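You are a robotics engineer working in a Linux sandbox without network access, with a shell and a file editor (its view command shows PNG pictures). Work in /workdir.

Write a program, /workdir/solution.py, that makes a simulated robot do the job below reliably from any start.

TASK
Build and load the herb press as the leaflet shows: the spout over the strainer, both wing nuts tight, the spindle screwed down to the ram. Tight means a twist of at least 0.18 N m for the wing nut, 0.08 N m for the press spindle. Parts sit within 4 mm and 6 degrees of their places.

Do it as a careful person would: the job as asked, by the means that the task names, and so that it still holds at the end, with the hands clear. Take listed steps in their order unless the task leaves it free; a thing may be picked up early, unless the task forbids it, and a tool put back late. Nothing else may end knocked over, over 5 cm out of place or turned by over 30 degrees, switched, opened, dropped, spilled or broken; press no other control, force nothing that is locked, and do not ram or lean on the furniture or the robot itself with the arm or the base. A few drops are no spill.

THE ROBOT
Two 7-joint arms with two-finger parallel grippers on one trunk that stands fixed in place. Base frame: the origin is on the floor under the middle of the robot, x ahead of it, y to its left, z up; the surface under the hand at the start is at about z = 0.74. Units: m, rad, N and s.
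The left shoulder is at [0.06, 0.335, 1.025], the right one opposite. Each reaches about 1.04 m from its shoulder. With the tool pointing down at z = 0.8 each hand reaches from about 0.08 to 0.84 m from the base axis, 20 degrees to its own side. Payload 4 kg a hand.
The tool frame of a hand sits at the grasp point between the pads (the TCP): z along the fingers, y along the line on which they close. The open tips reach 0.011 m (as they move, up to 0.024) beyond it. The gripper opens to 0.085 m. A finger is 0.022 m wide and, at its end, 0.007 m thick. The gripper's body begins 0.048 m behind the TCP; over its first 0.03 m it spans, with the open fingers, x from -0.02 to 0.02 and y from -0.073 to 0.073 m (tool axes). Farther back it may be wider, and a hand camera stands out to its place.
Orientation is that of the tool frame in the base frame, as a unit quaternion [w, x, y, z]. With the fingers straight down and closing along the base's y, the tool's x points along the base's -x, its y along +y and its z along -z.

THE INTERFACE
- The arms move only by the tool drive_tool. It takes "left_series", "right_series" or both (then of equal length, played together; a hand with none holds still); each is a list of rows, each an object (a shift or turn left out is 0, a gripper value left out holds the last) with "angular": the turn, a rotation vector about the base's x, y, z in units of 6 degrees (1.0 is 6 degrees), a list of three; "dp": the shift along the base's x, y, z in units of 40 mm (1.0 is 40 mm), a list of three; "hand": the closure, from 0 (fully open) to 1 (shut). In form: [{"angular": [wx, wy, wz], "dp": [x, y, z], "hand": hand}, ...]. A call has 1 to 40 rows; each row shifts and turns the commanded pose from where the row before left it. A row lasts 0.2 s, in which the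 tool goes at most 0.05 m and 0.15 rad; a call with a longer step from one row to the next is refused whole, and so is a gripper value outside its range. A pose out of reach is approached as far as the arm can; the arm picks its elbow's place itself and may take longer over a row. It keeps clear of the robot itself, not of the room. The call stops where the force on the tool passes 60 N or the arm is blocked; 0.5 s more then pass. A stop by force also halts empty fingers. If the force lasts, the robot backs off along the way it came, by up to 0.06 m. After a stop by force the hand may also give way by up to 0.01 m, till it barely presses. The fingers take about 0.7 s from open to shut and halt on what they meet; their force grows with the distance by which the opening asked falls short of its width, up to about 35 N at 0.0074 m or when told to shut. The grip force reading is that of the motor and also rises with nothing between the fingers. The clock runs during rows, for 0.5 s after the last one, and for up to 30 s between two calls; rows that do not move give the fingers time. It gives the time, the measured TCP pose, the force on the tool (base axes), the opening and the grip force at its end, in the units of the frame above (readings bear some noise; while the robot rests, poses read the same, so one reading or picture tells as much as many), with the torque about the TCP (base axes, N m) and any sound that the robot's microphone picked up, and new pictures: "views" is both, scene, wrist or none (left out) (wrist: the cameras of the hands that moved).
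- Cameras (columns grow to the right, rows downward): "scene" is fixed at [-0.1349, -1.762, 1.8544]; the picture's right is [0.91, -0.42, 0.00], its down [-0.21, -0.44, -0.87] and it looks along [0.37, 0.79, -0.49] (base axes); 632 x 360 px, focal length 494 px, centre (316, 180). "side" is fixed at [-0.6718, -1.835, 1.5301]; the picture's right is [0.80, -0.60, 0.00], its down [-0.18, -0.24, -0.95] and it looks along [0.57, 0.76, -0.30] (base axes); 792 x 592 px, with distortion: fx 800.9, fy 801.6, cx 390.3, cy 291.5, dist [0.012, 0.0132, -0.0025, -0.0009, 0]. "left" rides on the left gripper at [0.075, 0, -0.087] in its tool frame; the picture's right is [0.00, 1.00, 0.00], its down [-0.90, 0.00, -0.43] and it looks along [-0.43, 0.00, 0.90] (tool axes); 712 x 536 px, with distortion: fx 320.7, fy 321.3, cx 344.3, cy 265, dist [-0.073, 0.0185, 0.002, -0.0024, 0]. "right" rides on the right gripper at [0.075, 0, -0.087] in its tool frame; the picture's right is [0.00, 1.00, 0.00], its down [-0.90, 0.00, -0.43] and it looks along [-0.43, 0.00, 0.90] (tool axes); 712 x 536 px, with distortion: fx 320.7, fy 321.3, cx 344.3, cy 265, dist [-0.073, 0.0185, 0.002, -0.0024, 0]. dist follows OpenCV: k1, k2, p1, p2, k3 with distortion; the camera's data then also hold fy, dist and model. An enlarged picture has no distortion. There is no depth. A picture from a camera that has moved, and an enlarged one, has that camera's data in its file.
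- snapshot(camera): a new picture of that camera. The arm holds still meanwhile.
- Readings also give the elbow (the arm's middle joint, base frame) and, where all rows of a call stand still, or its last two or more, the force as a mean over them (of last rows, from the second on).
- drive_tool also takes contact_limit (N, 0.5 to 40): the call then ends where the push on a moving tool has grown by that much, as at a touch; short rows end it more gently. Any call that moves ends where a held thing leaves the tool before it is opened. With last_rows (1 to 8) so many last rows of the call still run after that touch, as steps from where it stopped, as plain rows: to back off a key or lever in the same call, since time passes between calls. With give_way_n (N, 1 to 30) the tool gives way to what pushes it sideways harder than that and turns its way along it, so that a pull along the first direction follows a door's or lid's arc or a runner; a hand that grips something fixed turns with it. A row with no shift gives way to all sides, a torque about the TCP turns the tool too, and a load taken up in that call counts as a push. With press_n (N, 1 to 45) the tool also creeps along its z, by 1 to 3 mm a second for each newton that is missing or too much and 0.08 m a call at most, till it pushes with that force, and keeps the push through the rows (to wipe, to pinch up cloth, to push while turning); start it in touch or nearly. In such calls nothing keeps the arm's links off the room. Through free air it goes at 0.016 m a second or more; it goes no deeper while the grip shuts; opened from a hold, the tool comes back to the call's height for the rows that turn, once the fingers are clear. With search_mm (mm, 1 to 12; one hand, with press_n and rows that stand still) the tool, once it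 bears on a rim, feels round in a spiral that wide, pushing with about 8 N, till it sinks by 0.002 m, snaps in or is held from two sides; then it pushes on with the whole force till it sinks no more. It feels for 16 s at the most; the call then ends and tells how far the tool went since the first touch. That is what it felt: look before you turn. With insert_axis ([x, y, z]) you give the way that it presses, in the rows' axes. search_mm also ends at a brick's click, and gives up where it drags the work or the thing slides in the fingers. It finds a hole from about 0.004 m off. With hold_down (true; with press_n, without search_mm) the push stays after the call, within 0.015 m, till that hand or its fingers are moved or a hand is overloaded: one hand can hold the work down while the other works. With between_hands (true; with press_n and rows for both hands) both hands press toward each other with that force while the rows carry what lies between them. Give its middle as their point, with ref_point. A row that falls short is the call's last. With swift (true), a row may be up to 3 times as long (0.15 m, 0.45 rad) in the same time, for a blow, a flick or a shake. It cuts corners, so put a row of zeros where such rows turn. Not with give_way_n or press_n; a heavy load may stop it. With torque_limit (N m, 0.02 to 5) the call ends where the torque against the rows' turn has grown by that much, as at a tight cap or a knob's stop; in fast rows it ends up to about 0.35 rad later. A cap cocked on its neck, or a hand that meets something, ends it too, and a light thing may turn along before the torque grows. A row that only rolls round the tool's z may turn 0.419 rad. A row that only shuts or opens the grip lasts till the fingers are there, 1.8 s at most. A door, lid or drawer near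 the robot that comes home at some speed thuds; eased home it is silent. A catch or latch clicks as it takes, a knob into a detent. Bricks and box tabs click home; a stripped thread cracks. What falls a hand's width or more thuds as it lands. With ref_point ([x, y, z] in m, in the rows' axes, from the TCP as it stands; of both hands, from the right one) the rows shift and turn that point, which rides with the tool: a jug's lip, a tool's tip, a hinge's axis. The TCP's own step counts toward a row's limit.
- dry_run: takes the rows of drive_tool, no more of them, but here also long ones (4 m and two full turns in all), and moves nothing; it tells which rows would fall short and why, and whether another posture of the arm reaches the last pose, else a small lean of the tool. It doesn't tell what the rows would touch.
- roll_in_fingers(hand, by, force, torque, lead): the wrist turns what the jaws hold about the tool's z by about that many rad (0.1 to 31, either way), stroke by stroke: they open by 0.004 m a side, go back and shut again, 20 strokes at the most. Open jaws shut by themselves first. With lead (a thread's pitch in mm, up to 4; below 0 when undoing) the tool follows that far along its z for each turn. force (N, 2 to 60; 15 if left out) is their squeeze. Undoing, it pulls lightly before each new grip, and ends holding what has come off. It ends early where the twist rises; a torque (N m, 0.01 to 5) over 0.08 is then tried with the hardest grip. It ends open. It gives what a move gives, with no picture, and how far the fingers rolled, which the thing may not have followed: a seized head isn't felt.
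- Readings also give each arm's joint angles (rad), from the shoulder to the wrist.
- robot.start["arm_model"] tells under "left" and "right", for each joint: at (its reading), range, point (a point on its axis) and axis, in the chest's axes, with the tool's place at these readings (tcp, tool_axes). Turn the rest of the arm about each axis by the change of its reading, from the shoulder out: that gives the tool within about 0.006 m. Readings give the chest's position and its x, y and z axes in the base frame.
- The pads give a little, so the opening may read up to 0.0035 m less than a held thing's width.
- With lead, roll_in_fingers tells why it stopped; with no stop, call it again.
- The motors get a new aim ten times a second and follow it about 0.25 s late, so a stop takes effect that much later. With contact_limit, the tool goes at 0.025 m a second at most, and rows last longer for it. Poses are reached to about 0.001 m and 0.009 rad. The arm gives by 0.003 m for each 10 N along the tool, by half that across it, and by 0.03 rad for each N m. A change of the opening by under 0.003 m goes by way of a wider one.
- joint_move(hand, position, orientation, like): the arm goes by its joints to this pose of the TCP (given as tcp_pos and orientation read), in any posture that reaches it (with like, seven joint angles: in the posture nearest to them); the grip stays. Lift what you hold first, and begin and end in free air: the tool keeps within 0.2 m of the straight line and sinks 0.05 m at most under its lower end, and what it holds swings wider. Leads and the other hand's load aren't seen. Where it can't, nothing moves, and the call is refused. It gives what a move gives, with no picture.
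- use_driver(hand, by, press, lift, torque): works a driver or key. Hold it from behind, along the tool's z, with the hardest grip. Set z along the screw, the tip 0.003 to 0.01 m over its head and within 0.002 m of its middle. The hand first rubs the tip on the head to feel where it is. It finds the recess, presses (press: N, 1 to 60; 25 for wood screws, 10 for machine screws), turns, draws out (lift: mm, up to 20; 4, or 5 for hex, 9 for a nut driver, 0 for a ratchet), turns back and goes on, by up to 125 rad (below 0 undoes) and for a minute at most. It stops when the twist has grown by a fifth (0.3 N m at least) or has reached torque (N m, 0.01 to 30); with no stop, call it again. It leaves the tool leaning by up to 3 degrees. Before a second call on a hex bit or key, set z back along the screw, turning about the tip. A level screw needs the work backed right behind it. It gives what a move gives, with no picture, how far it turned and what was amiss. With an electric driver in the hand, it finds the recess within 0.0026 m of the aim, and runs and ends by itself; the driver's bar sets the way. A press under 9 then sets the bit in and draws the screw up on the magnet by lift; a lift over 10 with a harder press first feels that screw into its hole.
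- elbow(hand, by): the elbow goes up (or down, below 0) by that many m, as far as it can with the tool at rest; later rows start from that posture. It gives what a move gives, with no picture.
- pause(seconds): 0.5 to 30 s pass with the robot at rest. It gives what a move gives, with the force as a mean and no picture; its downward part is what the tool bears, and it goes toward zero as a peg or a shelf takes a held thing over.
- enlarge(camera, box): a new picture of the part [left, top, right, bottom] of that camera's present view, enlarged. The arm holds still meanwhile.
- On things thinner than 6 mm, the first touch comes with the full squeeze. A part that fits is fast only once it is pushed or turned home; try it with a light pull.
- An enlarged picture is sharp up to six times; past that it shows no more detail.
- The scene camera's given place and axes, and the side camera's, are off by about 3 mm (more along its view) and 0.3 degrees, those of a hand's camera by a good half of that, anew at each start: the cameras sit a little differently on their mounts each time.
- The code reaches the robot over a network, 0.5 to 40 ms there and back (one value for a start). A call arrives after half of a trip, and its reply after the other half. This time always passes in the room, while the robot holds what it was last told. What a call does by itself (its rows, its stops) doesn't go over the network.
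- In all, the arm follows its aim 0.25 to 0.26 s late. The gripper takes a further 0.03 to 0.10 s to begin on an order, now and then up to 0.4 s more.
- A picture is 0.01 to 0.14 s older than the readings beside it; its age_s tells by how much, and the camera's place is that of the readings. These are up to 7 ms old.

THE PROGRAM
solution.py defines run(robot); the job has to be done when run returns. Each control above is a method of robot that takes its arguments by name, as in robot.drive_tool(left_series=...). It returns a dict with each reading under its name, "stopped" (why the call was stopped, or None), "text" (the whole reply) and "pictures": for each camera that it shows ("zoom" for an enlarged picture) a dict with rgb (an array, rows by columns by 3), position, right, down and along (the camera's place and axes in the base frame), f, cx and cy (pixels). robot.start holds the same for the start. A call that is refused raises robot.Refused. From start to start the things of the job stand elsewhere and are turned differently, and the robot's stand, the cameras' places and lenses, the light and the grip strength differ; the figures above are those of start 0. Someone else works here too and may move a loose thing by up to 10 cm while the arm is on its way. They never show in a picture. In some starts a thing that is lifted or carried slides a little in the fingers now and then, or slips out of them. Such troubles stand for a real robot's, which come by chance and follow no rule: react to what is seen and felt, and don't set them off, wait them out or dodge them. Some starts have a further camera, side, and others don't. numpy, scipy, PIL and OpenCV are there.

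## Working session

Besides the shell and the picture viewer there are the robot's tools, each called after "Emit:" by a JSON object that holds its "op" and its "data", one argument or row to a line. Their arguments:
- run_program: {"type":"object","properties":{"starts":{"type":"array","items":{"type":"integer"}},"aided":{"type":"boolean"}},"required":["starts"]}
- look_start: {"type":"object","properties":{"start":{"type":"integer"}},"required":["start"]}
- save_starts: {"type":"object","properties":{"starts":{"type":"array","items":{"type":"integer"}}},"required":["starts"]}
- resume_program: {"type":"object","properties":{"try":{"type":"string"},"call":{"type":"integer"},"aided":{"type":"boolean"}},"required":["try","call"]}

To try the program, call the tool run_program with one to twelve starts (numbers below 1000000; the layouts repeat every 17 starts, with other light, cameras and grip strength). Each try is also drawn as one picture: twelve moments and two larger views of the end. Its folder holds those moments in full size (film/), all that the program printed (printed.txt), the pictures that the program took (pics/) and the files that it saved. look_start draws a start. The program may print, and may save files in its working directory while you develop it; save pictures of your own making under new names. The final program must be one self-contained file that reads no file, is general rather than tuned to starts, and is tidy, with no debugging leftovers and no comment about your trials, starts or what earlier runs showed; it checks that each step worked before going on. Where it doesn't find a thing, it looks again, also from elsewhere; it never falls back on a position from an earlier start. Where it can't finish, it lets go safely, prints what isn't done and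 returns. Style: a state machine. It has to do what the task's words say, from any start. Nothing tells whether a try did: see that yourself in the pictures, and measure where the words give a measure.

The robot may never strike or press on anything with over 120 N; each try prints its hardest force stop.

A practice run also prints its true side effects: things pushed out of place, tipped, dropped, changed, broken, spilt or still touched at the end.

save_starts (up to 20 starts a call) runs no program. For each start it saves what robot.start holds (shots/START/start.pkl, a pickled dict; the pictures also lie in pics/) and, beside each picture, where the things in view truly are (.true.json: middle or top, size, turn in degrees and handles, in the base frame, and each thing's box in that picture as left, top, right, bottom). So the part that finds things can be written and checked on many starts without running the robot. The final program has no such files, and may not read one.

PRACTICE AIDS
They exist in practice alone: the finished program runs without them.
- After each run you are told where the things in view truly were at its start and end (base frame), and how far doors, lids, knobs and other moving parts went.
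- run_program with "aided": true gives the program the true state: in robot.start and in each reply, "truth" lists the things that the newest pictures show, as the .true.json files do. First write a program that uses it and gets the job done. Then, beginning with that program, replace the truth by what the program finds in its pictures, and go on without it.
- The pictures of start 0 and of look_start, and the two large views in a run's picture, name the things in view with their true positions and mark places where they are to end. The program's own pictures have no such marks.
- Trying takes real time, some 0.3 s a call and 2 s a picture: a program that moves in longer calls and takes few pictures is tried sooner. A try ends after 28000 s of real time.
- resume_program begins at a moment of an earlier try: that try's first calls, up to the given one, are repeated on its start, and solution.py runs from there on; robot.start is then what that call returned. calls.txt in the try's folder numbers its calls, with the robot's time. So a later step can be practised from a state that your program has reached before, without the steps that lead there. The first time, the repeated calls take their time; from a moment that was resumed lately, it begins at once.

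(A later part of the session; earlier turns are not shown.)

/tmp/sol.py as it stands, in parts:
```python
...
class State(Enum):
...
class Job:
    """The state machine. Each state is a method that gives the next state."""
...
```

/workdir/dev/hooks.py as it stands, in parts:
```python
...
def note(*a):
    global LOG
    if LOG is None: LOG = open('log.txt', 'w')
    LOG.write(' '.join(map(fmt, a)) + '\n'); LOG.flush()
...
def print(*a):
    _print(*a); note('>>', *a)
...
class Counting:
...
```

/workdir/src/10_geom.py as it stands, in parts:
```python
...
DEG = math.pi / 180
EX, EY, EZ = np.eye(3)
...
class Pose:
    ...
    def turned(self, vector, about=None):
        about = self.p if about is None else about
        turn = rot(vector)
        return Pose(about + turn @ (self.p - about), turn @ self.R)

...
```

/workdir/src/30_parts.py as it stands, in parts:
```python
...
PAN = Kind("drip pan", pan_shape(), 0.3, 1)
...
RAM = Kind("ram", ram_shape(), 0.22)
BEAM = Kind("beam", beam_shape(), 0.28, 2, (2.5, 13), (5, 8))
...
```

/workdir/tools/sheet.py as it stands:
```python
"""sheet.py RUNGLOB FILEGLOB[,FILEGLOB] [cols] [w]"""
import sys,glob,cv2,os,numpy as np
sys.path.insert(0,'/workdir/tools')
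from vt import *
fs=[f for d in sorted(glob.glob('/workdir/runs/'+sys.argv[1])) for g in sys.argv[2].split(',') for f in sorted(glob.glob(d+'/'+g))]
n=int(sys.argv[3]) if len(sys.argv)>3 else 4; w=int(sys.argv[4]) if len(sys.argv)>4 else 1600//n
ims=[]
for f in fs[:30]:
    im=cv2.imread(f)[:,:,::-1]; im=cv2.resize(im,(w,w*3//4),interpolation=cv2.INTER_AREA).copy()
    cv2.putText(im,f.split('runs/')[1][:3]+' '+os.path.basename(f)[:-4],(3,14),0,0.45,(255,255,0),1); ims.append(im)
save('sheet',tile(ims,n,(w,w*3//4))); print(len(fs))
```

```bash
cd /workdir; cat src/45_search.py
```

```text
# ---------------------------------------------------------------- finding things

WHOLE_TABLE = ((0.2, -0.72), (1.05, 0.72))


def matches(shape, pose, steps, views, others, blur):
    """How well edges and colours agree with the views after each step (shift and turn), and how much is in sight."""
    pivot = pose(shape.middle)
    turns = Rotation.from_rotvec(steps[:, 3:]).as_matrix().transpose(0, 2, 1)

    def moved(points):
        return (points - pivot) @ turns + (pivot + steps[:, None, :3])

    edges, sight, patches = np.zeros(len(steps)), 1e-6, shape.patches_at(pose)
    sums, counts = dict.fromkeys(patches, 0.05), dict.fromkeys(patches, 0.1)
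    for view in views:
        points, across = (thin(a, 110) for a in view.edges(shape, pose, others, 330))
        if len(points) < 8:
            continue
        weight = min(1, len(points) / min(60, len(shape.edge_points) / 2))
        pixels = view.project(moved(points))
        u, v = np.moveaxis(unit(view.project(moved(points + MM * across)) - pixels), -1, 0)
        grain = view.lookup(view.grain(view.blur_step(blur * view.scale(pivot))), pixels)
        edges += weight * (grain[..., 0] * (u * u - v * v) + grain[..., 1] * 2 * u * v).mean(1)
        sight += weight
        image = view.tone(view.blur_step(0.5 * MM * view.scale(pivot)))
        for colour, patch in patches.items():
            shown = view.sees(patch + 2 * MM * EZ, shape, pose, others)
            if shown.any():
                tones = view.lookup(image, view.project(moved(thin(patch[shown], 36))))
                sums[colour] = sums[colour] + shown.mean() * view.likeness(colour, tones).mean(1)
                counts[colour] += shown.mean()
    colours = math.prod(sums[c] / counts[c] for c in sums) ** (1 / len(sums))
    return edges / sight, colours + 0 * edges, sight


def quality(shape, pose, views, others):
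    """How surely the views show the shape at this pose, from 0 to 1, and how many views' worth of it is in sight."""
    edges, colours, sight = matches(shape, pose, np.zeros((1, 6)), views, others, 0.5 * MM)
    return max(edges[0], 0) * colours[0], sight


def agreement(shape, pose, views, others):
    """How well the shape's edges alone agree with the views."""
    return matches(shape, pose, np.zeros((1, 6)), views, others, 0.3 * MM)[0][0]


def evidence(shape, pose, views, others):
    """How much of what the views show the shape accounts for: the more edges agree, the more."""
    return sum((agreement(shape, pose, [view], others) - 0.15) * len(view.edges(shape, pose, others, 9999)[0])
               for view in views)


def seek(shape, pose, views, others, spread, rounds=4):
    """The best match near a pose, by rounds of trials that draw together round the better ones."""
    random = np.random.default_rng(0)
    lever = np.array([1, 1, 1] + [shape.radius / 2] * 3)
    mixing, count = spread, 60 * max(1, int((np.linalg.norm(spread * lever, axis=1) > 0.5 * MM).sum()))
    for _ in range(rounds):
        steps = random.standard_normal((count, 6)) @ mixing
        steps[0] = 0
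        blur = np.clip(0.4 * np.linalg.norm(mixing * lever, axis=0).max(), 0.5 * MM, 2.5 * MM)
        edges, colours, _ = matches(shape, pose, steps, views, others, blur)
        best = steps[np.argsort(-(edges + 0.5 * colours))[:count // 10]]
        step = best[:len(best) // 3].mean(0)
        values, vectors = np.linalg.eigh((best - step).T @ (best - step) / len(best) + 0.01 * spread.T @ spread)
        mixing = np.sqrt(np.maximum(values, 0))[:, None] * vectors.T
        pose = pose.turned(step[3:], pose(shape.middle)).shifted(step[:3])
    return pose


def plan_of(views, colour, corner, cell, size):
    """How much each cell of a level grid has the colour, over the views that show it."""
    like, sight = 0.03, 0.1
    for view in views:
        seen = view.onto_plane(view.unblocked, corner, cell, size)
        like, sight = like + seen * view.onto_plane(view.colour_image(colour), corner, cell, size), sight + seen
    return like / sight


def table_outline(views):
    """The corners of the part of the table that the views show."""
    cell, corner = 5 * MM, np.array([0.15, -0.85, TABLE])
    wood = (plan_of(views, "wood", corner, cell, (200, 340)) > 0.55).astype(np.uint8)
    cells = np.argwhere(cv2.morphologyEx(wood, cv2.MORPH_OPEN, np.ones((4, 4))))
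    return cv2.convexHull((corner[:2] + cells * cell).astype(np.float32))[:, 0]


def within(outline, points):
    """How far points lie inside a convex outline."""
    inward = unit(np.roll(outline, -1, 0) - outline) @ np.array([[0, 1], [-1, 0]])
    return (points[..., :2] @ inward.T - (outline * inward).sum(1)).min(-1)


def colour_hints(shape, stances, views, region, allowed):
    """Poses, among the stances shifted about the region, at which the views show the shape's colours."""
    cell = 2 * MM if shape.radius < 0.12 else 4 * MM
    margin = math.ceil((shape.radius + 0.1 * (shape.radius > 0.2) + 0.02) / cell)
    inner = tuple(int(n) for n in np.subtract(region[1], region[0]) / cell)
    corner, size = np.array(region[0]) - margin * cell, tuple(n + 2 * margin for n in inner)

    @lru_cache(None)
    def plan(colour, level):
        return plan_of(views, colour, np.r_[corner, level * 2 * cell], cell, size)

    best, which = np.zeros(inner, np.float32), np.zeros(inner, int)
    for index, stance in enumerate(stances):
        score = 1
        for colour, patch in shape.patches.items():
            points, total = stance(thin(patch, 32)), 0
            for x, y, z in points:
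                i, j = margin + round(x / cell), margin + round(y / cell)
                layer = plan(colour.removeprefix("not "), round(z / (2 * cell)))
                total = total + layer[i:i + inner[0], j:j + inner[1]]
            share = total / len(points)
            score = score * ((1 - share) ** 3 if colour.startswith("not ") else share + 0.2 * (colour == "grey"))
        which[score > best] = index
        best = np.maximum(best, score)
    floor = 0.05 * best.max()
    for _ in range(300):
        i, j = np.unravel_index(best.argmax(), inner)
        if best[i, j] <= floor:
            return
        pose = stances[which[i, j]].shifted([region[0][0] + i * cell, region[0][1] + j * cell, 0])
        if allowed(pose):
            floor = max(floor, 0.2 * best[i, j])
            yield pose
        cv2.circle(best, (int(j), int(i)), int(0.9 * shape.radius / cell), 0, -1)


def overlap(shape, pose, others):
    """The share of a shape that lies inside the frame or a tray, or that shares its spot with some other thing."""
    points, shares = pose(shape.skin(shape.radius / 6)), [0]
    for other, place in others:
        if np.linalg.norm(place(other.middle) - pose(shape.middle)) < shape.radius + other.radius:
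            bears = any(other is kind.shape for kind in SUPPORTS)
            shares.append((other.distance(place.local(points), 1 if bears else 0) <= 0).mean())
    return max(shares)


def play(kind, pose, shift, twist):
    """The freedom of a thing that rests at about this pose."""
    rise, lean = kind.slack
    if tilt_of(pose) > 12 * DEG:
        rise, lean = 3, 6
    return freedom((shift, shift, rise), (0, 0, 0)) + freedom((0, 0, 0), (lean, lean, twist * bool(kind.fold)), pose.R)


def settle(kind, hint, views, others, shift, twist):
    """The best match for a thing that rests near the hinted pose, as (quality, pose)."""
    shape, spread = kind.shape, play(kind, hint, shift, twist)
    near = [view for view in views if view.inside(view.project(hint(shape.skin(0.02)))).mean() > 0.3]
    pose = refine(shape, seek(shape, hint, near, others, spread), near, others, spread, (1.5, 1, 0.8, 0.8))
    merit, sight = quality(shape, pose, near, others)
    return merit * min(1, sight), pose


def ground(points, others):
    """The height of the table, tray or frame plate under the points."""
    level = np.full(points.shape[:-1], TABLE)
    for shape, pose in others:
        if any(shape is kind.shape for kind in SUPPORTS):
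            corner = shape.boxes[0][1]
            level[(abs(pose.local(points)[..., :2]) < corner[:2]).all(-1)] = TABLE + corner[2]
    return level


def fit_resting(kind, pose, views, others):
    """Fit a thing to the views. It lies flat on the ground, unless something props it up."""
    shape, twist = kind.shape, 5 * bool(kind.fold)
    free = refine(shape, pose, views, others, play(kind, pose, 3, twist))
    drop, ray = ground(free.p, others) - free.p[2], free(shape.middle) - views[-1].camera.p
    if abs(drop) > 8 * MM or tilt_of(free) > 10 * DEG:
        return free
    laid = refine(shape, upright(free).shifted(ray * drop / ray[2]), views, others, freedom((3, 3, 0), (0, 0, twist)))
    propped = clearance(laid(shape.skin(3 * MM)) + 1 * MM * EZ, others, 1) < -0.3 * MM
    poorer = agreement(shape, laid, views[-1:], others) < 0.75 * agreement(shape, free, views[-1:], others)
    note("   resting", (free.p - laid.p) / MM, angle_between(free.axis, EZ) / DEG, "propped" * int(propped), "poorer" * int(poorer), agreement(shape, laid, views[-1:], others), agreement(shape, free, views[-1:], others))  # dev
    return free if (propped or poorer) and drop < 1.5 * MM else laid


def best_fit(shape, starts, view, others, spread):
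    """The best of the fits from several starts, as (agreement, pose). Each start comes with a handicap."""
    def trial(start, handicap):
        pose = refine(shape, start, [view], others, spread, (2, 1.3, 0.8, 0.5))
        return agreement(shape, pose, [view], others) - handicap - 15 * np.linalg.norm(pose.p - start.p), pose

    return max((trial(*entry) for entry in starts), key=lambda entry: entry[0])


def fit_held(kind, expected, view, others):
    """Fit a thing that is between the fingers. It may have slid in them, and swung about the line between them."""
    tool, lean, twist = view.tool, bool(kind.slack[1]), bool(kind.fold)
    level = flat(tool.p, tool.yaw).R
    moves = [(0, slide, tip) for slide in (0, 2, 4, 7) for tip in ((0, -5, 5, -11, 11) if lean else (0,))]
    moves += [(aside, slide, 0) for aside in (-3, 3, -6, 6) for slide in (0, 3)]
    starts = [(expected.turned(level[:, 1] * tip * DEG, tool(12 * MM * EZ)).shifted(level @ [aside, 0, -slide] * MM),
               0.02 * abs(aside) + 0.003 * slide + 0.005 * abs(tip)) for aside, slide, tip in moves]
    return best_fit(kind.shape, starts, view, others, freedom((0.6, 0.5, 1.2), (0.5 * lean, 1.2 * lean, 2 * twist), level))


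def fit_seated(kind, seat, view, others, turns=(0,)):
    """Fit a thing that should be on its seat, turned by about one of these angles."""
    lean, twist = 1.5 * bool(kind.slack[1]), 4 * bool(kind.fold)
    shifts = [EX * 0] + [flat((0, 0, 0), heading * DEG)(EX * 2.2 * MM) for heading in range(0, 360, 60)]
    starts = [(seat.turned(EZ * turn * DEG).shifted(shift), 0) for shift in shifts for turn in turns]
    return best_fit(kind.shape, starts, view, others, freedom((1.2, 1.2, 1), (lean, lean, twist)))


def follow_spout(pose, view, others, most):
    """The pan's pose, turned by so many degrees at most to where the view shows its spout; None if it does not."""
    turns, lever = np.outer(np.arange(-most, most, 0.4) * DEG, pose.axis), pose.R @ SPOUT.middle
    steps = np.c_[Rotation.from_rotvec(turns).apply(lever) - lever, turns]
    edges, _, sight = matches(SPOUT, pose, steps, [view], others, 0.3 * MM)
    note("   spout", sight, edges.max(), (edges.argmax() * 0.4 - most), edges[abs(np.arange(len(edges)) - edges.argmax()) > 3].max())  # dev
    return pose.turned(turns[edges.argmax()]) if sight > 0.7 and edges.max() > 0.4 else None


def search(kind, views, others, table, region=WHOLE_TABLE, wanted=1):
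    """The likeliest places where things of this kind stand upright or nearly so, as (quality, pose)."""
    shape = kind.shape
    turn = 2 * math.pi / kind.fold if kind.fold else 0
    count = max(1, round(turn / np.clip(0.012 / shape.radius, 4 * DEG, 15 * DEG)))
    stances = [flat(EZ * (TABLE + z * MM), turn * i / count) for z in kind.heights for i in range(count)]

    def free(pose, rivals, rise, share):
        return kind in FIXTURES or overlap(shape, pose.shifted(rise * EZ), rivals) < share

    hints = colour_hints(shape, stances, views, region,
                         lambda pose: within(table, pose.p) > -0.01 and free(pose, others, 6 * MM, 0.6))
    found, kept = [], []
    for tried, hint in enumerate(islice(hints, 2 if kind in FIXTURES else 10 * wanted), 1):
        for pose in (hint, hint.turned(EZ * math.pi))[:1 + (kind in (FRAME, CREAM_TRAY))]:
            found.append(settle(kind, pose, views, others, 6 if kind in FIXTURES else 3, 0.6 * turn / count / DEG))
        kept = []
        for merit, pose in sorted(found, key=lambda entry: -entry[0]):
            if merit > kind.least and free(pose, others + [(shape, place) for _, place in kept], 3 * MM, 0.3):
                kept.append((merit, pose))
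        if sum(merit > 1.5 * kind.least for merit, _ in kept) >= wanted and (tried > wanted or kind in FIXTURES):
            break
    return kept[:wanted]


def relief(others, spread):
    """A function that gives, for points, the height of the highest thing within the spread of them."""
    cell, size = 5 * MM, 400

    def cells(points):
        return tuple(np.clip(np.rint(points[:, :2] / cell + [100, 200]).astype(int), 0, size - 1).T)

    heights = np.full((size, size), TABLE, np.float32)
    for shape, pose in others:
        points = pose(shape.skin(max(cell, shape.radius / 20)))
        np.maximum.at(heights, cells(points), points[:, 2])
    heights = cv2.dilate(heights, cv2.getStructuringElement(cv2.MORPH_ELLIPSE, (2 * round(spread / cell) + 1,) * 2))
    return lambda points: heights[cells(points)]


def colour_spots(kind, views, others, table, near):
    """Points on the ground or on top of things over which the views show a blob of this kind's colour.

    The plainest blobs, and those closest to one of the near points, come first.
    """
    shape, cell, (low, high) = kind.shape, 4 * MM, WHOLE_TABLE
    grid = np.stack(np.meshgrid(*map(np.arange, low, high, (cell, cell)), [0], indexing="ij"), -1)[:, :, 0]
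    size, images, found, kept = np.linalg.norm(shape.coat.std(0)), [], [], []
    for view in views:
        like, sigma = view.colour_image(shape.colour), size * view.f / (view.camera.p[2] - TABLE)
        blobs = cv2.GaussianBlur(like, (0, 0), 0.45 * sigma) - cv2.GaussianBlur(like, (0, 0), 1.1 * sigma)
        images.append(cv2.merge([np.sqrt(np.maximum(blobs, 0)) * view.unblocked, view.unblocked]))
    floors = ground(grid, others)
    tops = relief(others, 10 * MM)(grid.reshape(-1, 3)).reshape(floors.shape)
    for level in np.arange(TABLE, TABLE + 0.2, 2 * cell):
        corner = np.r_[low, level + min(0.6 * size, 0.02)]
        total = sum(view.onto_plane(image, corner, cell, floors.shape) for view, image in zip(views, images))
        blobs = (total[..., 0] / np.maximum(total[..., 1], 1.7)) ** 2
        peaks = (blobs == cv2.dilate(blobs, np.ones((5, 5)))) & (blobs > 0.015)
        for base, handicap in ((floors, 1), (tops, 0.6)):
            for i, j in np.argwhere(peaks & (abs(base - level) <= cell)):
                far = min((np.linalg.norm((grid[i, j] - point)[:2]) for point in near), default=0)
                like_frame = shape.colour == "green" and base[i, j] > TABLE + 8 * MM
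                merit = handicap * blobs[i, j] / (1 + (far / 0.15) ** 2) / (1 + 4 * like_frame)
                found.append((merit, np.r_[grid[i, j, :2], base[i, j]]))
    for _, spot in sorted(found, key=lambda entry: -entry[0]):
        on_other = any(np.linalg.norm((spot - pose.p)[:2]) < 0.5 * s.radius and spot[2] < pose(s.middle)[2]
                       if s.colour else s is LEAFLET.shape and pose.local(spot)[1] > -0.005 for s, pose in others)
        known = any(np.linalg.norm(spot - other) < size + 0.01 for other in kept)
        if not on_other and not known and within(table, spot) > 0:
            kept.append(spot)
            yield spot


@lru_cache(None)
def stances(kind):
    """The poses in which a thing may lie on the origin, and the angle between their headings."""
    shape, poses = kind.shape, []
    headings = max(6, round(shape.radius / (5 * MM)))
    for tilt in np.arange(0, 91 if kind.reversible else 181, 18) * DEG:
        sides = 2 * math.ceil(6 / kind.fold * math.sin(tilt) - 0.6) if kind.fold else 0
        for side, heading in product(range(sides or 1), range(headings if sides or kind.fold or tilt % math.pi else 1)):
            turn = Rotation.from_euler("zyz", [side and 2 * math.pi * side / sides / kind.fold, tilt, 2 * math.pi * heading / headings])
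            poses.append(shape.resting(turn.as_matrix()))
    lowest = min(pose(shape.middle)[2] for pose in poses)
    return [pose for pose in poses if pose(shape.middle)[2] < lowest + 24 * MM], 360 / headings


def repose(shape, pose, others):
    """How surely a shape at this pose lies on something and takes up no other thing's room, from 0 to 1."""
    for other, place in others:
        apart = np.linalg.norm(place(other.middle) - pose(shape.middle))
        if apart < shape.radius + other.radius and other.colour and (
                apart < 0.4 * min(shape.radius, other.radius) or
                shape.distance(pose.local(place(other.skin(3 * MM)))).min() < -3 * MM):
            return 0
    return 1 / (1 + (clearance(pose(shape.skin(3 * MM)), others, 1) / (4.5 * MM)) ** 4)


def search_fallen(kind, spot, views, others):
    """The best match for a thing that lies any way up at this spot, as (quality, pose)."""
    shape, (poses, step) = kind.shape, stances(kind)
    shift, lean = 2 + 0.12 * shape.radius / MM, min(8, 5 * MM / shape.radius / DEG)
    spread = freedom((shift, shift, 1.5), (lean, lean, 0.35 * step))

    def promise(pose):
        edges, colours, _ = matches(shape, pose, np.zeros((1, 6)), views, others, 1.2 * MM)
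        return edges[0] + 0.5 * colours[0]

    def weight(fit):
        return evidence(shape, fit[1], views, others) * repose(shape, fit[1], others)

    starts = [pose.shifted(spot - pose(shape.coat.mean(0)) * [1, 1, 0]) for pose in poses]
    trials = sorted((seek(shape, pose, views, others, spread, 2) for pose in starts), key=promise)[-10:]
    fits = [settle(kind, seek(shape, pose, views, others, spread / 2), views, others, 1.5, 3) for pose in trials]
    if kind.fold:
        best = max(fits, key=weight)[1]
        turned = [best @ flat((0, 0, 0), turn * DEG) for turn in range(0, 360 // kind.fold, 4)]
        fits.append(settle(kind, max(turned, key=promise), views, others, 1.5, 3))
    note("   fallen", *["%.2f/%.0f@%.0f" % (f[0], weight(f), tilt_of(f[1]) / DEG) for f in fits])  # dev
    merit, pose = max(fits, key=weight)
    return merit * repose(shape, pose, others), pose
```

```bash
cd /workdir; cat src/50_arm.py src/60_plan.py
```

```text
# ---------------------------------------------------------------- arms

OPEN = 0.085
UPPER_ARM, FOREARM, WRIST = 0.4208, 0.3143, 0.3095
NEAREST, FARTHEST, EASY_REACH = 0.28, 0.731, 0.715
LAST_ROLL = 2.4
MOST_LEAN = 60 * DEG
USUAL_POSTURE = [-0.4, 0.45, -1.0, 1.5, 0.4, 1.5, 2.5]
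STILL = [{}, {}]


class Setback(Exception):
    """Something did not go as planned."""


class Arm:
    """One arm, with its gripper and its camera."""

    def __init__(self, robot, hand):
        self.robot, self.hand = robot, hand
        self.side = 1 if hand == "left" else -1
        self.shoulder = np.add(robot.start["chest position"], [0.06, 0.335 * self.side, 0])
        self.lens = robot.start["pictures"][hand]
        self.mounts, self.mount, self.mount_error, self.wood = [], None, Pose(), None
        self.sway, self.fell_short = np.zeros(3), False
        self.read(robot.start)

    def read(self, reply):
        def reading(name):
            return np.array(reply[f"{self.hand}_{name}"])
        self.tool = Pose(reading("tcp_pos"), Rotation.from_quat(np.roll(reading("orientation"), -1)).as_matrix())
        self.gap, self.joints = float(reading("finger_gap")), reading("joint angles")
        self.moment = reading("moment")
        self.force = reading("ft_force")  # dev
        self.reply = reply  # dev
        return reply["stopped"]

    def look(self, point=None, radius=0.05, box=None):
        """A picture of all that the camera sees, or of what lies within the radius of a point."""
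        size = np.array(self.lens["rgb"].shape[1::-1])
        if point is not None:
            x, y, depth = (self.tool @ self.mount).local(point)
            ray = np.array([x, y]) / max(depth, 0.03)
            middle = [self.lens["cx"], self.lens["cy"]] + self.lens["f"] * ray * (1 + self.lens["dist"][0] * ray @ ray)
            half = size * np.clip(self.lens["f"] * radius / max(depth, 0.03) / size[1], 0.1, 0.5)
            middle = np.clip(middle, half, size - half)
            box = [*(middle - half), *(middle + half)]
        reply = self.robot.enlarge(camera=self.hand, box=[int(v) for v in box or (0, 0, *size)])
        view = View(reply["pictures"]["zoom"], self)
        if len(self.mounts) < 30:
            self.mounts.append(self.tool.inverse() @ view.nominal)
            self.mount = mean_pose(self.mounts)
        self.tool = view.tool
        return view

    # What the arm can do

    def stretch(self, pose):
        """The line from the shoulder to the wrist."""
        return pose.p - WRIST * pose.axis - self.shoulder

    def wrist(self, pose):
        """About how far the wrist bends at this pose, and where the last joint stands; the elbow is up and out."""
        line = self.stretch(pose)
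        length, along, aside = np.linalg.norm(line), unit(line), unit([-line[1], line[0], 0])
        cos = min((length ** 2 + FOREARM ** 2 - UPPER_ARM ** 2) / (2 * length * FOREARM), 1)
        sag = 0.877 * unit(along * along[2] - EZ) - 0.479 * self.side * aside
        x, y, z = (cos * along + math.sqrt(max(1 - cos ** 2, 0)) * sag) @ pose.R
        return math.atan2(math.hypot(x, y), z), self.side * math.atan2(-y, x)

    def roll(self, pose):
        return self.wrist(pose)[1]

    def rolled(self, point, roll):
        """The tool pointing down at a point, with the last joint at about this angle."""
        pose = Pose(point, DOWN)
        return pose.turned(EZ * self.side * (self.roll(pose) - roll))

    def strain(self, pose):
        """How awkward a pose is for this arm; infinite where it is out of reach."""
        length, across = np.linalg.norm(self.stretch(pose)), -self.side * pose.p[1]
        if not NEAREST < length < FARTHEST or across > 0.27 or lean_of(pose) > MOST_LEAN + 3 * DEG:
            return math.inf
        bend, roll = self.wrist(pose)
        excess = np.maximum([(length - 0.65) / 0.045, (abs(roll) - 2) / 0.45, across / 0.15,
                             (bend - 1.8) / 0.06, (0.7 - bend) / 0.1], 0)
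        return excess[0] ** 3 + excess[1:] @ excess[1:] if 0.3 < bend < 2 else math.inf

    def within_reach(self, pose, limit=EASY_REACH):
        """The pose, leaning as far as it must for the wrist to get there."""
        for _ in range(6):
            line = self.stretch(pose)
            excess = np.linalg.norm(line) - np.clip(np.linalg.norm(line), NEAREST, limit)
            lever = np.cross(pose.axis, unit(line))
            pose = pose.turned(lever * np.clip(excess / WRIST / max(lever @ lever, 0.1), -0.2, 0.2))
        return pose

    def sweep(self, start, goal):
        """Poses along the line from start to goal, turning the way that the last joint allows."""
        def line(roll):
            turn = math.hypot(roll, angle_between(start.axis, goal.axis))
            count = math.ceil(max(np.linalg.norm(goal.p - start.p) / 0.04, turn / 0.13, 1))
            return [Pose(start.p + t * (goal.p - start.p),
                         swing(start.axis, start.axis + t * (goal.axis - start.axis)) @ start.R @ rot(EZ * roll * t))
                    for t in np.arange(count + 1) / count]

        left = start.R.T @ swing(goal.axis, start.axis) @ goal.R
        shortest = math.atan2(left[1, 0], left[0, 0])
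        rolls = np.unwrap([self.roll(pose) for pose in line(shortest)])
        last_joint = self.joints[6] + rolls[-1] - rolls[0]
        too_far = abs(last_joint - 0.35) > math.pi and abs(shortest) > 0.3
        return line(shortest - too_far * math.copysign(2 * math.pi, last_joint * self.side))

    # Moving

    @property
    def steady(self):
        """The tool's pose without the little sway that differs from move to move."""
        return self.tool.shifted(-self.sway)

    def rows(self, poses, step=0.045, turn_step=0.145):
        """The rows that take the tool from where it stands through the poses."""
        rows = []
        for a, b in zip([self.steady, *poses], poses):
            shift, turn = b.p - a.p, rotvec(b.R @ a.R.T)
            count = math.ceil(max(np.linalg.norm(shift) / step, np.linalg.norm(turn) / turn_step, 1))
            rows += [{"dp": (shift / count / 0.04).tolist(), "angular": (turn / count / (6 * DEG)).tolist()}] * count
        return rows

    @staticmethod
    def opening(gap):
        return {"hand": float(np.clip(1 - gap / OPEN, 0, 1))}

    def drive(self, rows, **options):
        """Play the rows; gives the reason where they were stopped."""
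        for first in range(0, len(rows), 40):
            series = rows[first:first + 40]
            expected = self.steady.p + 0.04 * np.sum([row.get("dp", np.zeros(3)) for row in series], axis=0)
            stopped = self.read(self.robot.drive_tool(**{f"{self.hand}_series": series}, **options))
            off = self.tool.p - expected
            self.sway = 0.5 * off * (not stopped and np.linalg.norm(off) < 2 * MM)
            trace(self, len(rows), options)  # dev
            if stopped:
                return stopped
        return None

    def follow(self, poses, gap=None):
        """Move through free air, and come to rest."""
        rows = self.rows(poses) + STILL
        if gap is not None:
            rows[0] = rows[0] | self.opening(gap)
        stopped = self.drive(rows)
        if stopped:
            raise Setback(f"the {self.hand} arm was stopped: {stopped}")

    def go(self, pose, within):
        """Move a short way to a pose, and correct what is left."""
        for _ in range(3):
            off = pose.p - self.steady.p
            if np.linalg.norm(off * [1, 1, 0.5]) < within and np.linalg.norm(rotvec(pose.R @ self.tool.R.T)) < 0.012:
                return
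            self.follow([pose])
        if np.linalg.norm(pose.p - self.tool.p) > within + 3 * MM:
            self.fell_short = True
            raise Setback(f"the {self.hand} arm falls short")

    def feel(self, shift, force, step=1.5 * MM, **options):
        """Move by a shift until the tool meets this force; tells whether it did."""
        return bool(self.drive(self.rows([self.steady.shifted(shift)], step), contact_limit=force, **options))

    def pull(self, height, force):
        """Draw the tool up with this force at the most; tells whether it came."""
        start = self.tool.p[2]
        return not self.feel(height * EZ, force, min(height / 8, 4 * MM)) and self.tool.p[2] > start + 0.4 * height

    def set_gap(self, gap):
        self.drive([self.opening(gap)])

    def spin(self, angle, step, lead=0, **options):
        """Turn the upright tool anticlockwise, rising by the lead for each turn; gives the reason for a stop."""
        count = max(1, math.ceil(abs(angle) / step))
        row = {"angular": [0, 0, angle / count / (6 * DEG)], "dp": [0, 0, angle / count / (2 * math.pi) * lead / 0.04]}
        return self.drive([row] * count + [{}], **options)

    def spin_left(self, sense):
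        """How far the last joint still lets the tool turn anticlockwise (sense 1) or clockwise (sense -1)."""
        return LAST_ROLL + sense * self.side * self.joints[6]

    def rise(self, height):
        self.follow([self.within_reach(self.tool.shifted(t * height * EZ), FARTHEST - 0.015 * t) for t in (0.25, 0.5, 1)])

    def straighten(self):
        """Lift the hand, and bring the arm by its joints into its usual posture."""
        self.fell_short = False
        if self.tool.p[2] < 1.02:
            self.rise(1.06 - self.tool.p[2])
        with suppress(self.robot.Refused):
            self.read(self.robot.joint_move(hand=self.hand, position=[0.4, 0.3 * self.side, 1.12],
                                            orientation=[0, 0, 1, 0], like=USUAL_POSTURE))
            trace(self, 0, "joint_move")  # dev


# ---------------------------------------------------------------- planning

@dataclass(eq=False)
class Thing:
    kind: Kind
    pose: Pose
    views: list = field(default_factory=list)
    seated: bool = False

    @property
    def middle(self):
        return self.pose(self.kind.shape.middle)

    @property
    def top(self):
        return self.pose(self.kind.shape.skin(0.01))[:, 2].max()

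    @property
    def fallen(self):
        return tilt_of(self.pose) > 15 * DEG


@dataclass(eq=False)
class Step:
    """A picture of the leaflet: a kind of part and its place on the frame, in mm.

    entry: how far it slides in or over. guide: the part whose middle it has to meet, if not the frame itself.
    pitch, travel, twist: a thread's lead, about how far it is screwed down, and the torque to leave it with, in N m.
    """
    kind: Kind
    spot: tuple
    height: float
    entry: float
    guide: Kind = None
    pitch: float = 0
    travel: float = 0
    twist: float = 0
    thing: Thing = None


def leaflet_steps():
    return [
        Step(CUP, RING, 12, 6),
        Step(STRAINER, RING, 34, 8, CUP),
        Step(PAN, PEDESTAL, 58, 5),
        Step(DISC, PEDESTAL, 67, 9, PAN),
        Step(BAG, PEDESTAL, 78, 1, DISC),
        Step(BASKET, PEDESTAL, 67, 36, DISC),
        Step(RAM, PEDESTAL, 103, 19, BASKET),
        Step(BEAM, PEDESTAL, 153, 33),
        *(Step(COLLAR, post, 169, 17) for post in POSTS),
        *(Step(NUT, post, 185.5, 1, pitch=1.5, travel=7.5, twist=0.35) for post in POSTS),
        Step(SPINDLE, PEDESTAL, 172, 1, BEAM, pitch=5, travel=26.5, twist=0.2),
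    ]


@dataclass(eq=False)
class Grip:
    """The tool's pose in the frame of the thing that it holds; a shallow grip feels whether it can go deeper."""
    pose: Pose
    width: float
    cost: float = 0
    deeper: float = 0


@dataclass(frozen=True)
class Hold:
    """A way to hold a part, in mm and degrees.

    heights: of the fingertips, the best first. places: of the middle of the jaws at heading 0.
    """
    width: float
    heights: tuple
    headings: tuple = (0,)
    places: tuple = ((0, 0),)
    cost: float = 0


HOLDS = {
    CUP: [Hold(46, (12, 20))],
    STRAINER: [Hold(50, (8, 12))],
    PAN: [Hold(4, (10.8,), range(0, 360, 30), ((0, 50.3), (0, -50.3)))],
    DISC: [Hold(50.4, (1.5, 4, 7))],
    BAG: [Hold(48, (5, 8))],
    BASKET: [Hold(58.5, (32, 43))],
    RAM: [Hold(23.7, (22, 30))],
    BEAM: [Hold(37.6, (2, 7)), Hold(21.4, (2, 7), places=((33, 0), (-33, 0)), cost=2),
           Hold(21.4, (2, 7), places=((48, 0), (-48, 0)), cost=3)],
    COLLAR: [Hold(23, (1.3, 3.5)), Hold(23, (1.3,), places=((5, 0), (-5, 0)), cost=4)],
    NUT: [Hold(19, (1.3, 4)), Hold(19, (1.3,), (-22, 22), cost=1.5), Hold(46.8, (6, 9.5), (90,), cost=3),
          Hold(3.9, (11, 13.5), places=((15, 0), (-15, 0)), cost=4)],
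    SPINDLE: [Hold(51.5, (52, 42), (0, 15))],
}
SPOUT_HOLDS = (Hold(16.6, (11,), (90,), ((-69, 0),)), Hold(16.6, (11,), (270,), ((69, 0),)))
# Where the jaws can close on a part that has fallen over: its width there, the middle, and the line of the jaws.
PINCHES = {
    CUP: [(46, (0, 0, 17), EY)],
    STRAINER: [(50, (0, 0, 13), EY)],
    PAN: [(16.6, (0, -66, 16), EX)],
    DISC: [(50.4, (0, 0, 5.6), EY)],
    BAG: [(48, (0, 0, 12.5), EY)],
    BASKET: [(58.5, (0, 0, 34), EY)],
    RAM: [(23.7, (0, 0, 28), EY)],
    BEAM: [(37.6, (0, 0, 8), EY), (15.7, (35, 0, 8), EZ)],
    COLLAR: [(23, (0, 0, 4.4), EY)],
    NUT: [(46.8, (0, 0, 14.3), EX), (19, (0, 0, 5), EY)],
    SPINDLE: [(51.5, (0, 0, 69), EY), (51.5, (0, 0, 69), unit([0.26, 0.97, 0])), (13.2, (0, 0, 35), EY)],
}
# For screwing: how much wider the fingers open between strokes, the height of their tips, and the most that the hand
# may lean as it starts the thread.
THREAD_HOLDS = {NUT: (36, 3, 7), SPINDLE: (12, 54, 32)}
LEANS = (0, -12, 12, -24, 24, -36, 36, -50)
ROOM = 12 * MM
WRIST_POINTS = Shape().tube(70, 0, -370, -260).skin(0.02)


def hand_points(gap):
    return np.vstack([gripper_shape(round(min(gap, OPEN), 3)).skin(6 * MM), WRIST_POINTS])


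def fits_round(kind, tool, width):
    return gripper_shape(width + 8 * MM).distance(tool.local(kind.shape.skin(3 * MM))).min() > 0


@lru_cache(None)
def grips(kind, holds=None):
    found = []
    for hold in holds or HOLDS[kind]:
        width = hold.width * MM
        for heading, (x, y), height, lean in product(hold.headings, hold.places, hold.heights, LEANS):
            rank, turn, sin = hold.heights.index(height), rot(-EY * lean * DEG) @ DOWN, math.sin(lean * DEG)
            tips = np.array([x + 12 * sin, y, height + 11 * abs(sin)]) * MM
            pose = flat((0, 0, 0), heading * DEG) @ Pose(tips - fingertip(width) * turn[:, 2], turn)
            if fits_round(kind, pose, width):
                found.append(Grip(pose, width, hold.cost + 2.5 * rank + (lean / 17) ** 2, 1.5 * MM * bool(rank)))
    return found


def righting(kind, tool, width):
    """The most upright pose in which a thing that is held like this can be set on the origin."""
    hanging = swing(tool.axis, -EZ)
    turn = rotvec(swing(hanging[:, 2], EZ))
    for lean in np.r_[np.arange(min(np.linalg.norm(turn), MOST_LEAN), 0, -4 * DEG), 0]:
        pose = kind.shape.resting(rot(unit(turn) * lean) @ hanging)
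        if (pose @ tool)(hand_points(width + 9 * MM))[:, 2].min() > -0.5 * MM:
            break
    return pose


@lru_cache(None)
def righting_grips(kind):
    """Grips from all sides; the nearer to upright they can set the part down, the cheaper."""
    found = []
    for (width, middle, line), sense, lean in product(PINCHES[kind], (1, -1), range(0, 360, 10)):
        turn = swing(EY, sense * line) @ rot(EY * lean * DEG)
        for aside, depth, cost in ((0, 12, 0), (0, 6, 1), (5, 5, 2), (-5, 5, 2), (7.5, 3, 4), (-7.5, 3, 4)):
            tool = Pose(np.multiply(middle, MM), turn) @ Pose([aside * MM, 0, depth * MM - fingertip(width * MM)])
            if fits_round(kind, tool, width * MM):
                pose = righting(kind, tool, width * MM)
                cost += 1 + (tilt_of(pose) / DEG / 12) ** 2 + (lean_of(pose @ tool) / DEG / 20) ** 2
                found.append(Grip(tool, width * MM, cost))
    return found


def alike(pose, fold):
    """The poses in which a thing looks the same as in this one."""
    count = fold or 24
    return [pose @ flat((0, 0, 0), 2 * math.pi * i / count) for i in range(count)]


def clearance(points, others, stretch=8, most=ROOM):
    """How far the points keep from the table and from the others. Heights count stretch times."""
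    low, high = points.min(0), points.max(0)
    least = min(most, stretch * (low[2] - TABLE))
    for shape, pose in others:
        middle = pose(shape.middle)
        if np.linalg.norm(middle - np.clip(middle, low, high)) < shape.radius + most:
            local = pose.local(points)
            near = local[((local > shape.bounds[0] - [most, most, 1]) & (local < shape.bounds[1] + most)).all(1)]
            if len(near):
                least = min(least, shape.distance(near, stretch, filled=True).min())
    return least


def tightness(tool, gaps, others):
    """A cost for the want of room round the hand at this pose, with its fingers at each of the gaps."""
    room = clearance(tool(np.vstack([hand_points(gap) for gap in gaps])), others)
    return 8 * (1 - room / ROOM) ** 2 + 30 * (room < 2 * MM) if room > -1 * MM else math.inf


def cheapest(options, extra_cost):
    """The least sum of a known cost and one that takes time to tell, with its option."""
    best = (math.inf, None)
    for cost, option in sorted(options, key=lambda entry: entry[0]):
        if cost >= best[0]:
            break
        best = min(best, (cost + extra_cost(option), option), key=lambda entry: entry[0])
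    return best


def plan_taking(arm, thing, grip, others):
    """The cost of the best way to take a thing with this grip, and that way: the tool's pose and its opening."""
    options, poses = [], alike(thing.pose, thing.kind.fold)
    if thing.fallen and thing.kind.reversible:
        poses += [pose @ Pose(2 * thing.kind.shape.middle, DOWN) for pose in poses]
    for pose in poses:
        tool = pose @ grip.pose
        if abs(tool.R[2, 1]) > 0.4:
            continue
        cost = arm.strain(tool) + 0.02 * abs(wrap(tool.yaw - arm.tool.yaw))
        cost += (lean_of(tool) / DEG / 20) ** 2 + (tool.R[2, 1] / 0.15) ** 2
        options += [(cost + extra, (tool, grip.width + spare)) for spare, extra in ((14 * MM, 0), (7 * MM, 1.5))]
    return cheapest(options, lambda way: tightness(way[0], (way[1], grip.width), others))


def first_stroke(tool):
    """How far to turn a part to start its thread: a leaning hand has to swing round it, and gets less far."""
    return 4.5 if lean_of(tool) < 6 * DEG else 1.8


def plan_placing(arm, grip, places, others, step=None):
    """The cost of the best way to leave a held thing at one of the places, and that place."""
    threaded = step is not None and step.pitch > 0
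    if threaded and (lean_of(grip.pose) > THREAD_HOLDS[step.kind][2] * DEG or grip.width != grips(step.kind)[0].width):
        return math.inf, None
    above = ((step.entry if step else 0) + 2) * MM * EZ
    options = []
    for place in places:
        tool = place @ grip.pose
        if threaded:
            stroke = first_stroke(tool)
            cost = max(arm.strain(tool.shifted(above).turned(-EZ * stroke * t, place.p)) for t in (0.1, 0.5, 0.9))
            cost += 3 * max(stroke - LAST_ROLL + arm.side * arm.roll(tool), 0) ** 2
        else:
            cost = max(arm.strain(tool), arm.strain(tool.shifted(above))) + 0.05 * abs(wrap(tool.yaw - arm.tool.yaw))
        options.append((cost, place))
    gaps = (grip.width, grip.width + 9 * MM)
    return cheapest(options, lambda place: tightness((place @ grip.pose).shifted(1.5 * MM * EZ), gaps, others))


def free_spots(shape, table, others):
    """Places on the table or in a tray where a thing may fit between the others, each with a cost."""
    spots = np.array([(x, y, 0) for x in np.arange(0.3, 0.75, 0.012) for y in np.arange(-0.4, 0.4, 0.012)])
    spots[:, 2] = ground(spots, others)
    room = within(table, spots)
    for other, pose in others:
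        room = np.minimum(room, other.distance(pose.local(spots + 2 * MM * EZ), 100, filled=True))
    keep = (room > shape.bounds[1, :2].min() + 6 * MM) & (spots[:, 2] < TABLE + 8 * MM)
    return zip(4 * np.maximum(1 - (room[keep] - shape.radius) / 0.04, 0), spots[keep])


def route(arm, goal, points, others, least):
    """Poses up, over and down to the goal, no higher than it takes to keep the points of hand and load clear."""
    tops, line, needs = relief(others, 20 * MM), arm.sweep(arm.tool, goal), []

    def at(pose, height):
        return arm.within_reach(Pose([*pose.p[:2], height], pose.R))

    for pose in line:
        needs.append(least)
        for _ in range(3):
            moving = at(pose, needs[-1])(points)
            needs[-1] += max((np.maximum(tops(moving) + 17 * MM, TABLE + 0.05) - moving[:, 2]).max(), 0)
    needs = np.max([needs[:1] + needs[:-1], needs, needs[1:] + needs[-1:]], axis=0)
    needs[0], needs[-1] = max(needs[0], arm.tool.p[2]), max(needs[-1], goal.p[2])
    heights = np.minimum(np.maximum.accumulate(needs), np.maximum.accumulate(needs[::-1])[::-1])
    up, down = (np.arange(pose.p[2], top, 0.04)[1:] for pose, top in ((arm.tool, heights[0]), (goal, heights[-1])))
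    return [*(at(arm.tool, z) for z in up), *map(at, line, heights), *(at(goal, z) for z in down[::-1]), goal]
```

```bash
cd /workdir; cat tools/mk.py; cat dev/tumble.py; cat tools/tumble.sh; python tools/sheet.py '036_start*' 'v*_spout_*.jpg' 4 380
```

```text
"""mk.py [final] [resume=path] [stop=expr] [exp=file]"""
import sys,glob,re
a=dict(x.split('=',1) if '=' in x else (x,1) for x in sys.argv[1:])
src=''.join(open(f).read() for f in sorted(glob.glob('/workdir/src/[0-9]*.py')))
if 'final' in a: src=''.join(l for l in src.splitlines(True) if not l.rstrip().endswith('# dev'))
else:
    res=sorted(glob.glob('/workdir/runs/'+a['resume']))[-1] if 'resume' in a else None
    if res: print(res)
    src+=open('/workdir/dev/hooks.py').read()+f"\nRESUME={res!r}\nSTOP_AT={'lambda job,state: '+a['stop'] if 'stop' in a else None}\n"
    if 'exp' in a: src+=open(a['exp']).read()
open('/workdir/solution.py','w').write(src); compile(src,'s','exec'); print(len(src.splitlines()),'lines')

class Tumbler(Job):
    """Drops parts on purpose. PLAN: kind -> list of (lean, height mm)."""
    def setup(s, plan, whole, seed):
        s.todo, s.whole, s.rng, s.dropped = {k: list(v) for k, v in plan.items()}, whole, np.random.default_rng(seed), set()
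        if not whole: s.steps = [[st for st in s.steps if st.kind is k][0] for k in plan]
    def plan(s, steps, things):
        if not s.whole and things[0].kind in s.dropped: things = [s.loose(things[0].kind)[-1]]
        k = things[0].kind
        if s.todo.get(k) and len(s.todo[k][0]) > 2 and not things[0].fallen:
            real = globals()['grips']; sel = [g for g in real(k) if abs(math.degrees(math.asin(-g.pose.R[2, 0])) - s.todo[k][0][2]) < 1]
            globals()['grips'] = lambda kind: sel
            try: Job.plan(s, steps, things)
            finally: globals()['grips'] = real
        else: Job.plan(s, steps, things)
        if not s.whole: s.direct = False
    def choose(s):
        if not s.whole:
            for st in s.steps:
                k = st.kind
                if not st.thing and k in s.dropped and not s.todo[k] and not s.missing(k) and (not s.loose(k)[-1].fallen or k is SPINDLE and tilt_of(s.loose(k)[-1].pose) < 2):
                    st.thing = s.loose(k)[-1]; s.setbacks = s.approaches = 0; print('righted', k.name, 'real %.0f' % (time.time() - T0))
                if not st.thing and k in s.dropped and (s.setbacks > 1 or s.approaches > 7 or s.missing(k) and s.loose(k) and s.setbacks):
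                    st.thing = 1; s.setbacks = s.approaches = 0; print('GAVE UP', k.name)
        return Job.choose(s)
    def carry(s):
        k, arm = s.thing.kind, s.arm
        if not s.todo.get(k) or s.thing.fallen: return Job.carry(s)
        lean, height, *_ = s.todo[k].pop(0); s.dropped.add(k); others = s.others(s.thing); s.setbacks = s.approaches = 0
        pts = np.vstack([hand_points(OPEN), s.grip.pose.local(k.shape.skin(4 * MM))]); tops = relief(others, 0.015); best = []
        spots = list(free_spots(k.shape, s.table, others))
        for i in s.rng.permutation(len(spots))[:400].tolist() * 5:
            c, spot = spots[i]
            tool = arm.rolled(spot, s.rng.uniform(-2.2, 2.2)); tool = tool.turned(tool.R[:, 1] * lean * DEG)
            p = tool(pts); up = (tops(p) - p[:, 2]).max() + height * MM; tool = tool.shifted(up * EZ)
            d = np.linalg.norm(arm.stretch(tool)); bend, roll = arm.wrist(tool)
            if 0.34 < d < 0.7 and 0.5 < bend < 1.95 and abs(roll) < 2.3 and -arm.side * spot[1] < 0.15 and spot[0] < 0.68: best.append((c * 0.5 + 100 * up, tool))
        if not best and abs(lean) > 8: s.todo[k].insert(0, (lean - math.copysign(8, lean), height)); return s.carry()
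        tool = min(best, key=lambda e: e[0])[1]
        s.travel(arm, tool); s.check_hold()
        note('DROP', k.name, lean, height, 'tilt', tilt_of(s.thing.pose) / DEG, s.thing.middle)
        arm.set_gap(min(s.grip.width + 0.03, OPEN)); s.holding = False; arm.rise(0.08)
        return State.FIND
def run(raw):
    job = Tumbler(Counting(raw)); seed = int(abs(raw.start['left_tcp_pos'][0]) * 1e4)
    job.setup(PLAN, WHOLE, seed)
    try: job.run()
    except Exception: note(traceback.format_exc()); raise
#!/bin/bash
# tumble.sh WHOLE 'PLAN'
(cat /workdir/dev/tumble.py; echo "WHOLE=$1"; echo "PLAN=$2") > /tmp/x.py && python /workdir/tools/mk.py exp=/tmp/x.py
10
```

View /workdir/view/sheet.png

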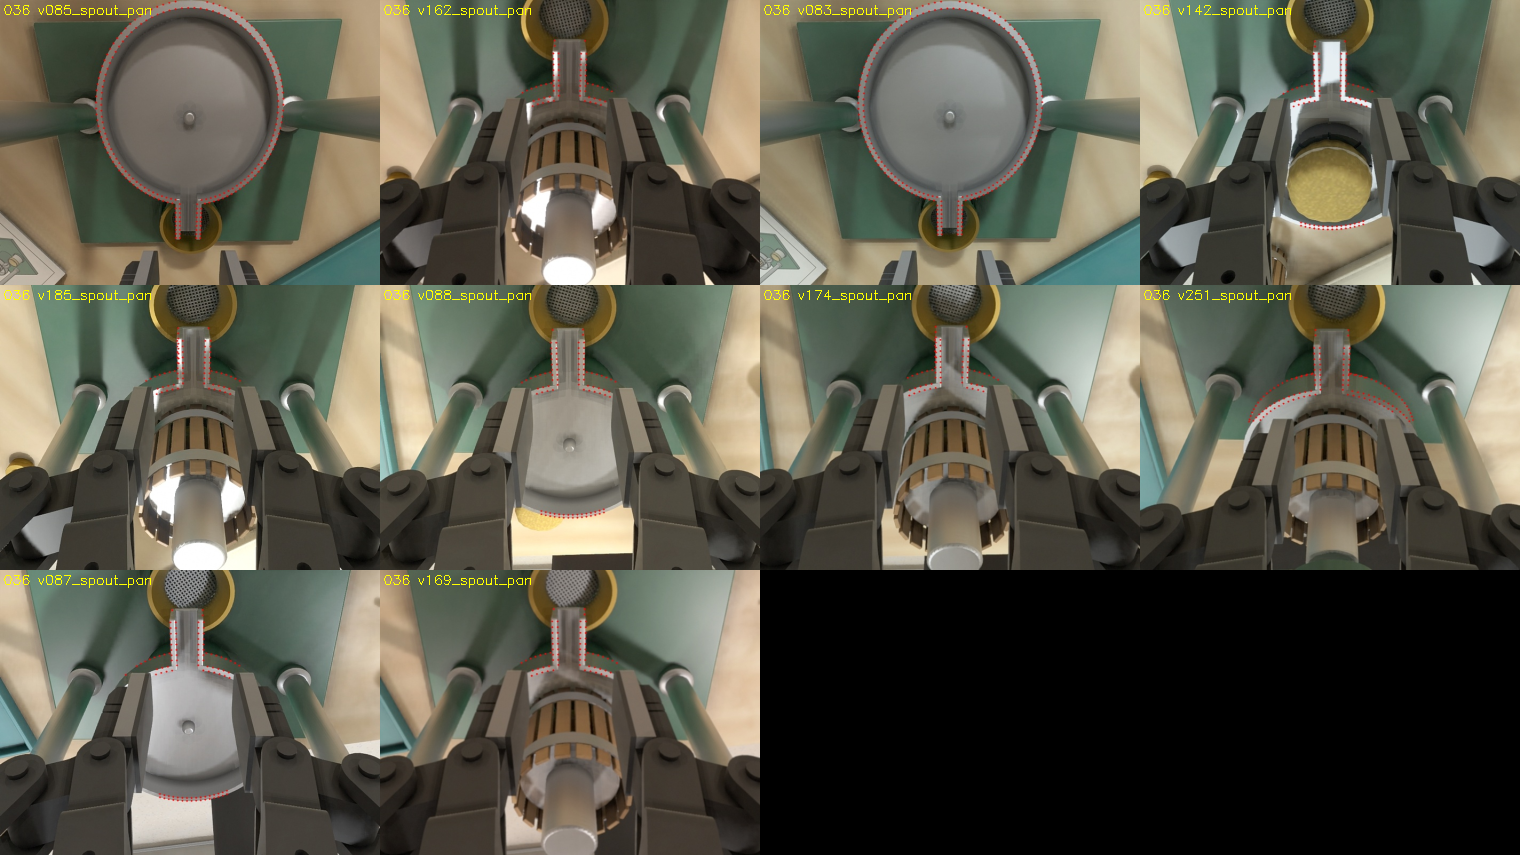

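```bash
cd /workdir; cat > dev/x_spout.py <<'EOF'

class Crooked(Job):
    """Sets the pan down turned, and turns the loaded pan off once more."""
    fake = 0; done = False
    def seat(s, step):
        seat = Job.seat(s, step)
        return seat.turned(EZ * s.fake * DEG) if step.kind is PAN else seat
    def choose(s):
        s.fake = 0
        if not s.pan_step.thing: s.fake = 8
        ram = [st for st in s.steps if st.kind is RAM][0]
        if ram.thing and not s.done:
            s.done = True; s.fake = -8; print('turning off'); return State.AIM_SPOUT
        nxt = [st for st in s.steps if not st.thing][0]
        if nxt.kind is BEAM and s.spout_true: return State.FINISH
        return Job.choose(s)
def run(raw):
    job = Crooked(Counting(raw))
    try: job.run()
    except Exception: note(traceback.format_exc()); raise
EOF
python tools/mk.py exp=dev/x_spout.py
```

```text
2306 lines
```

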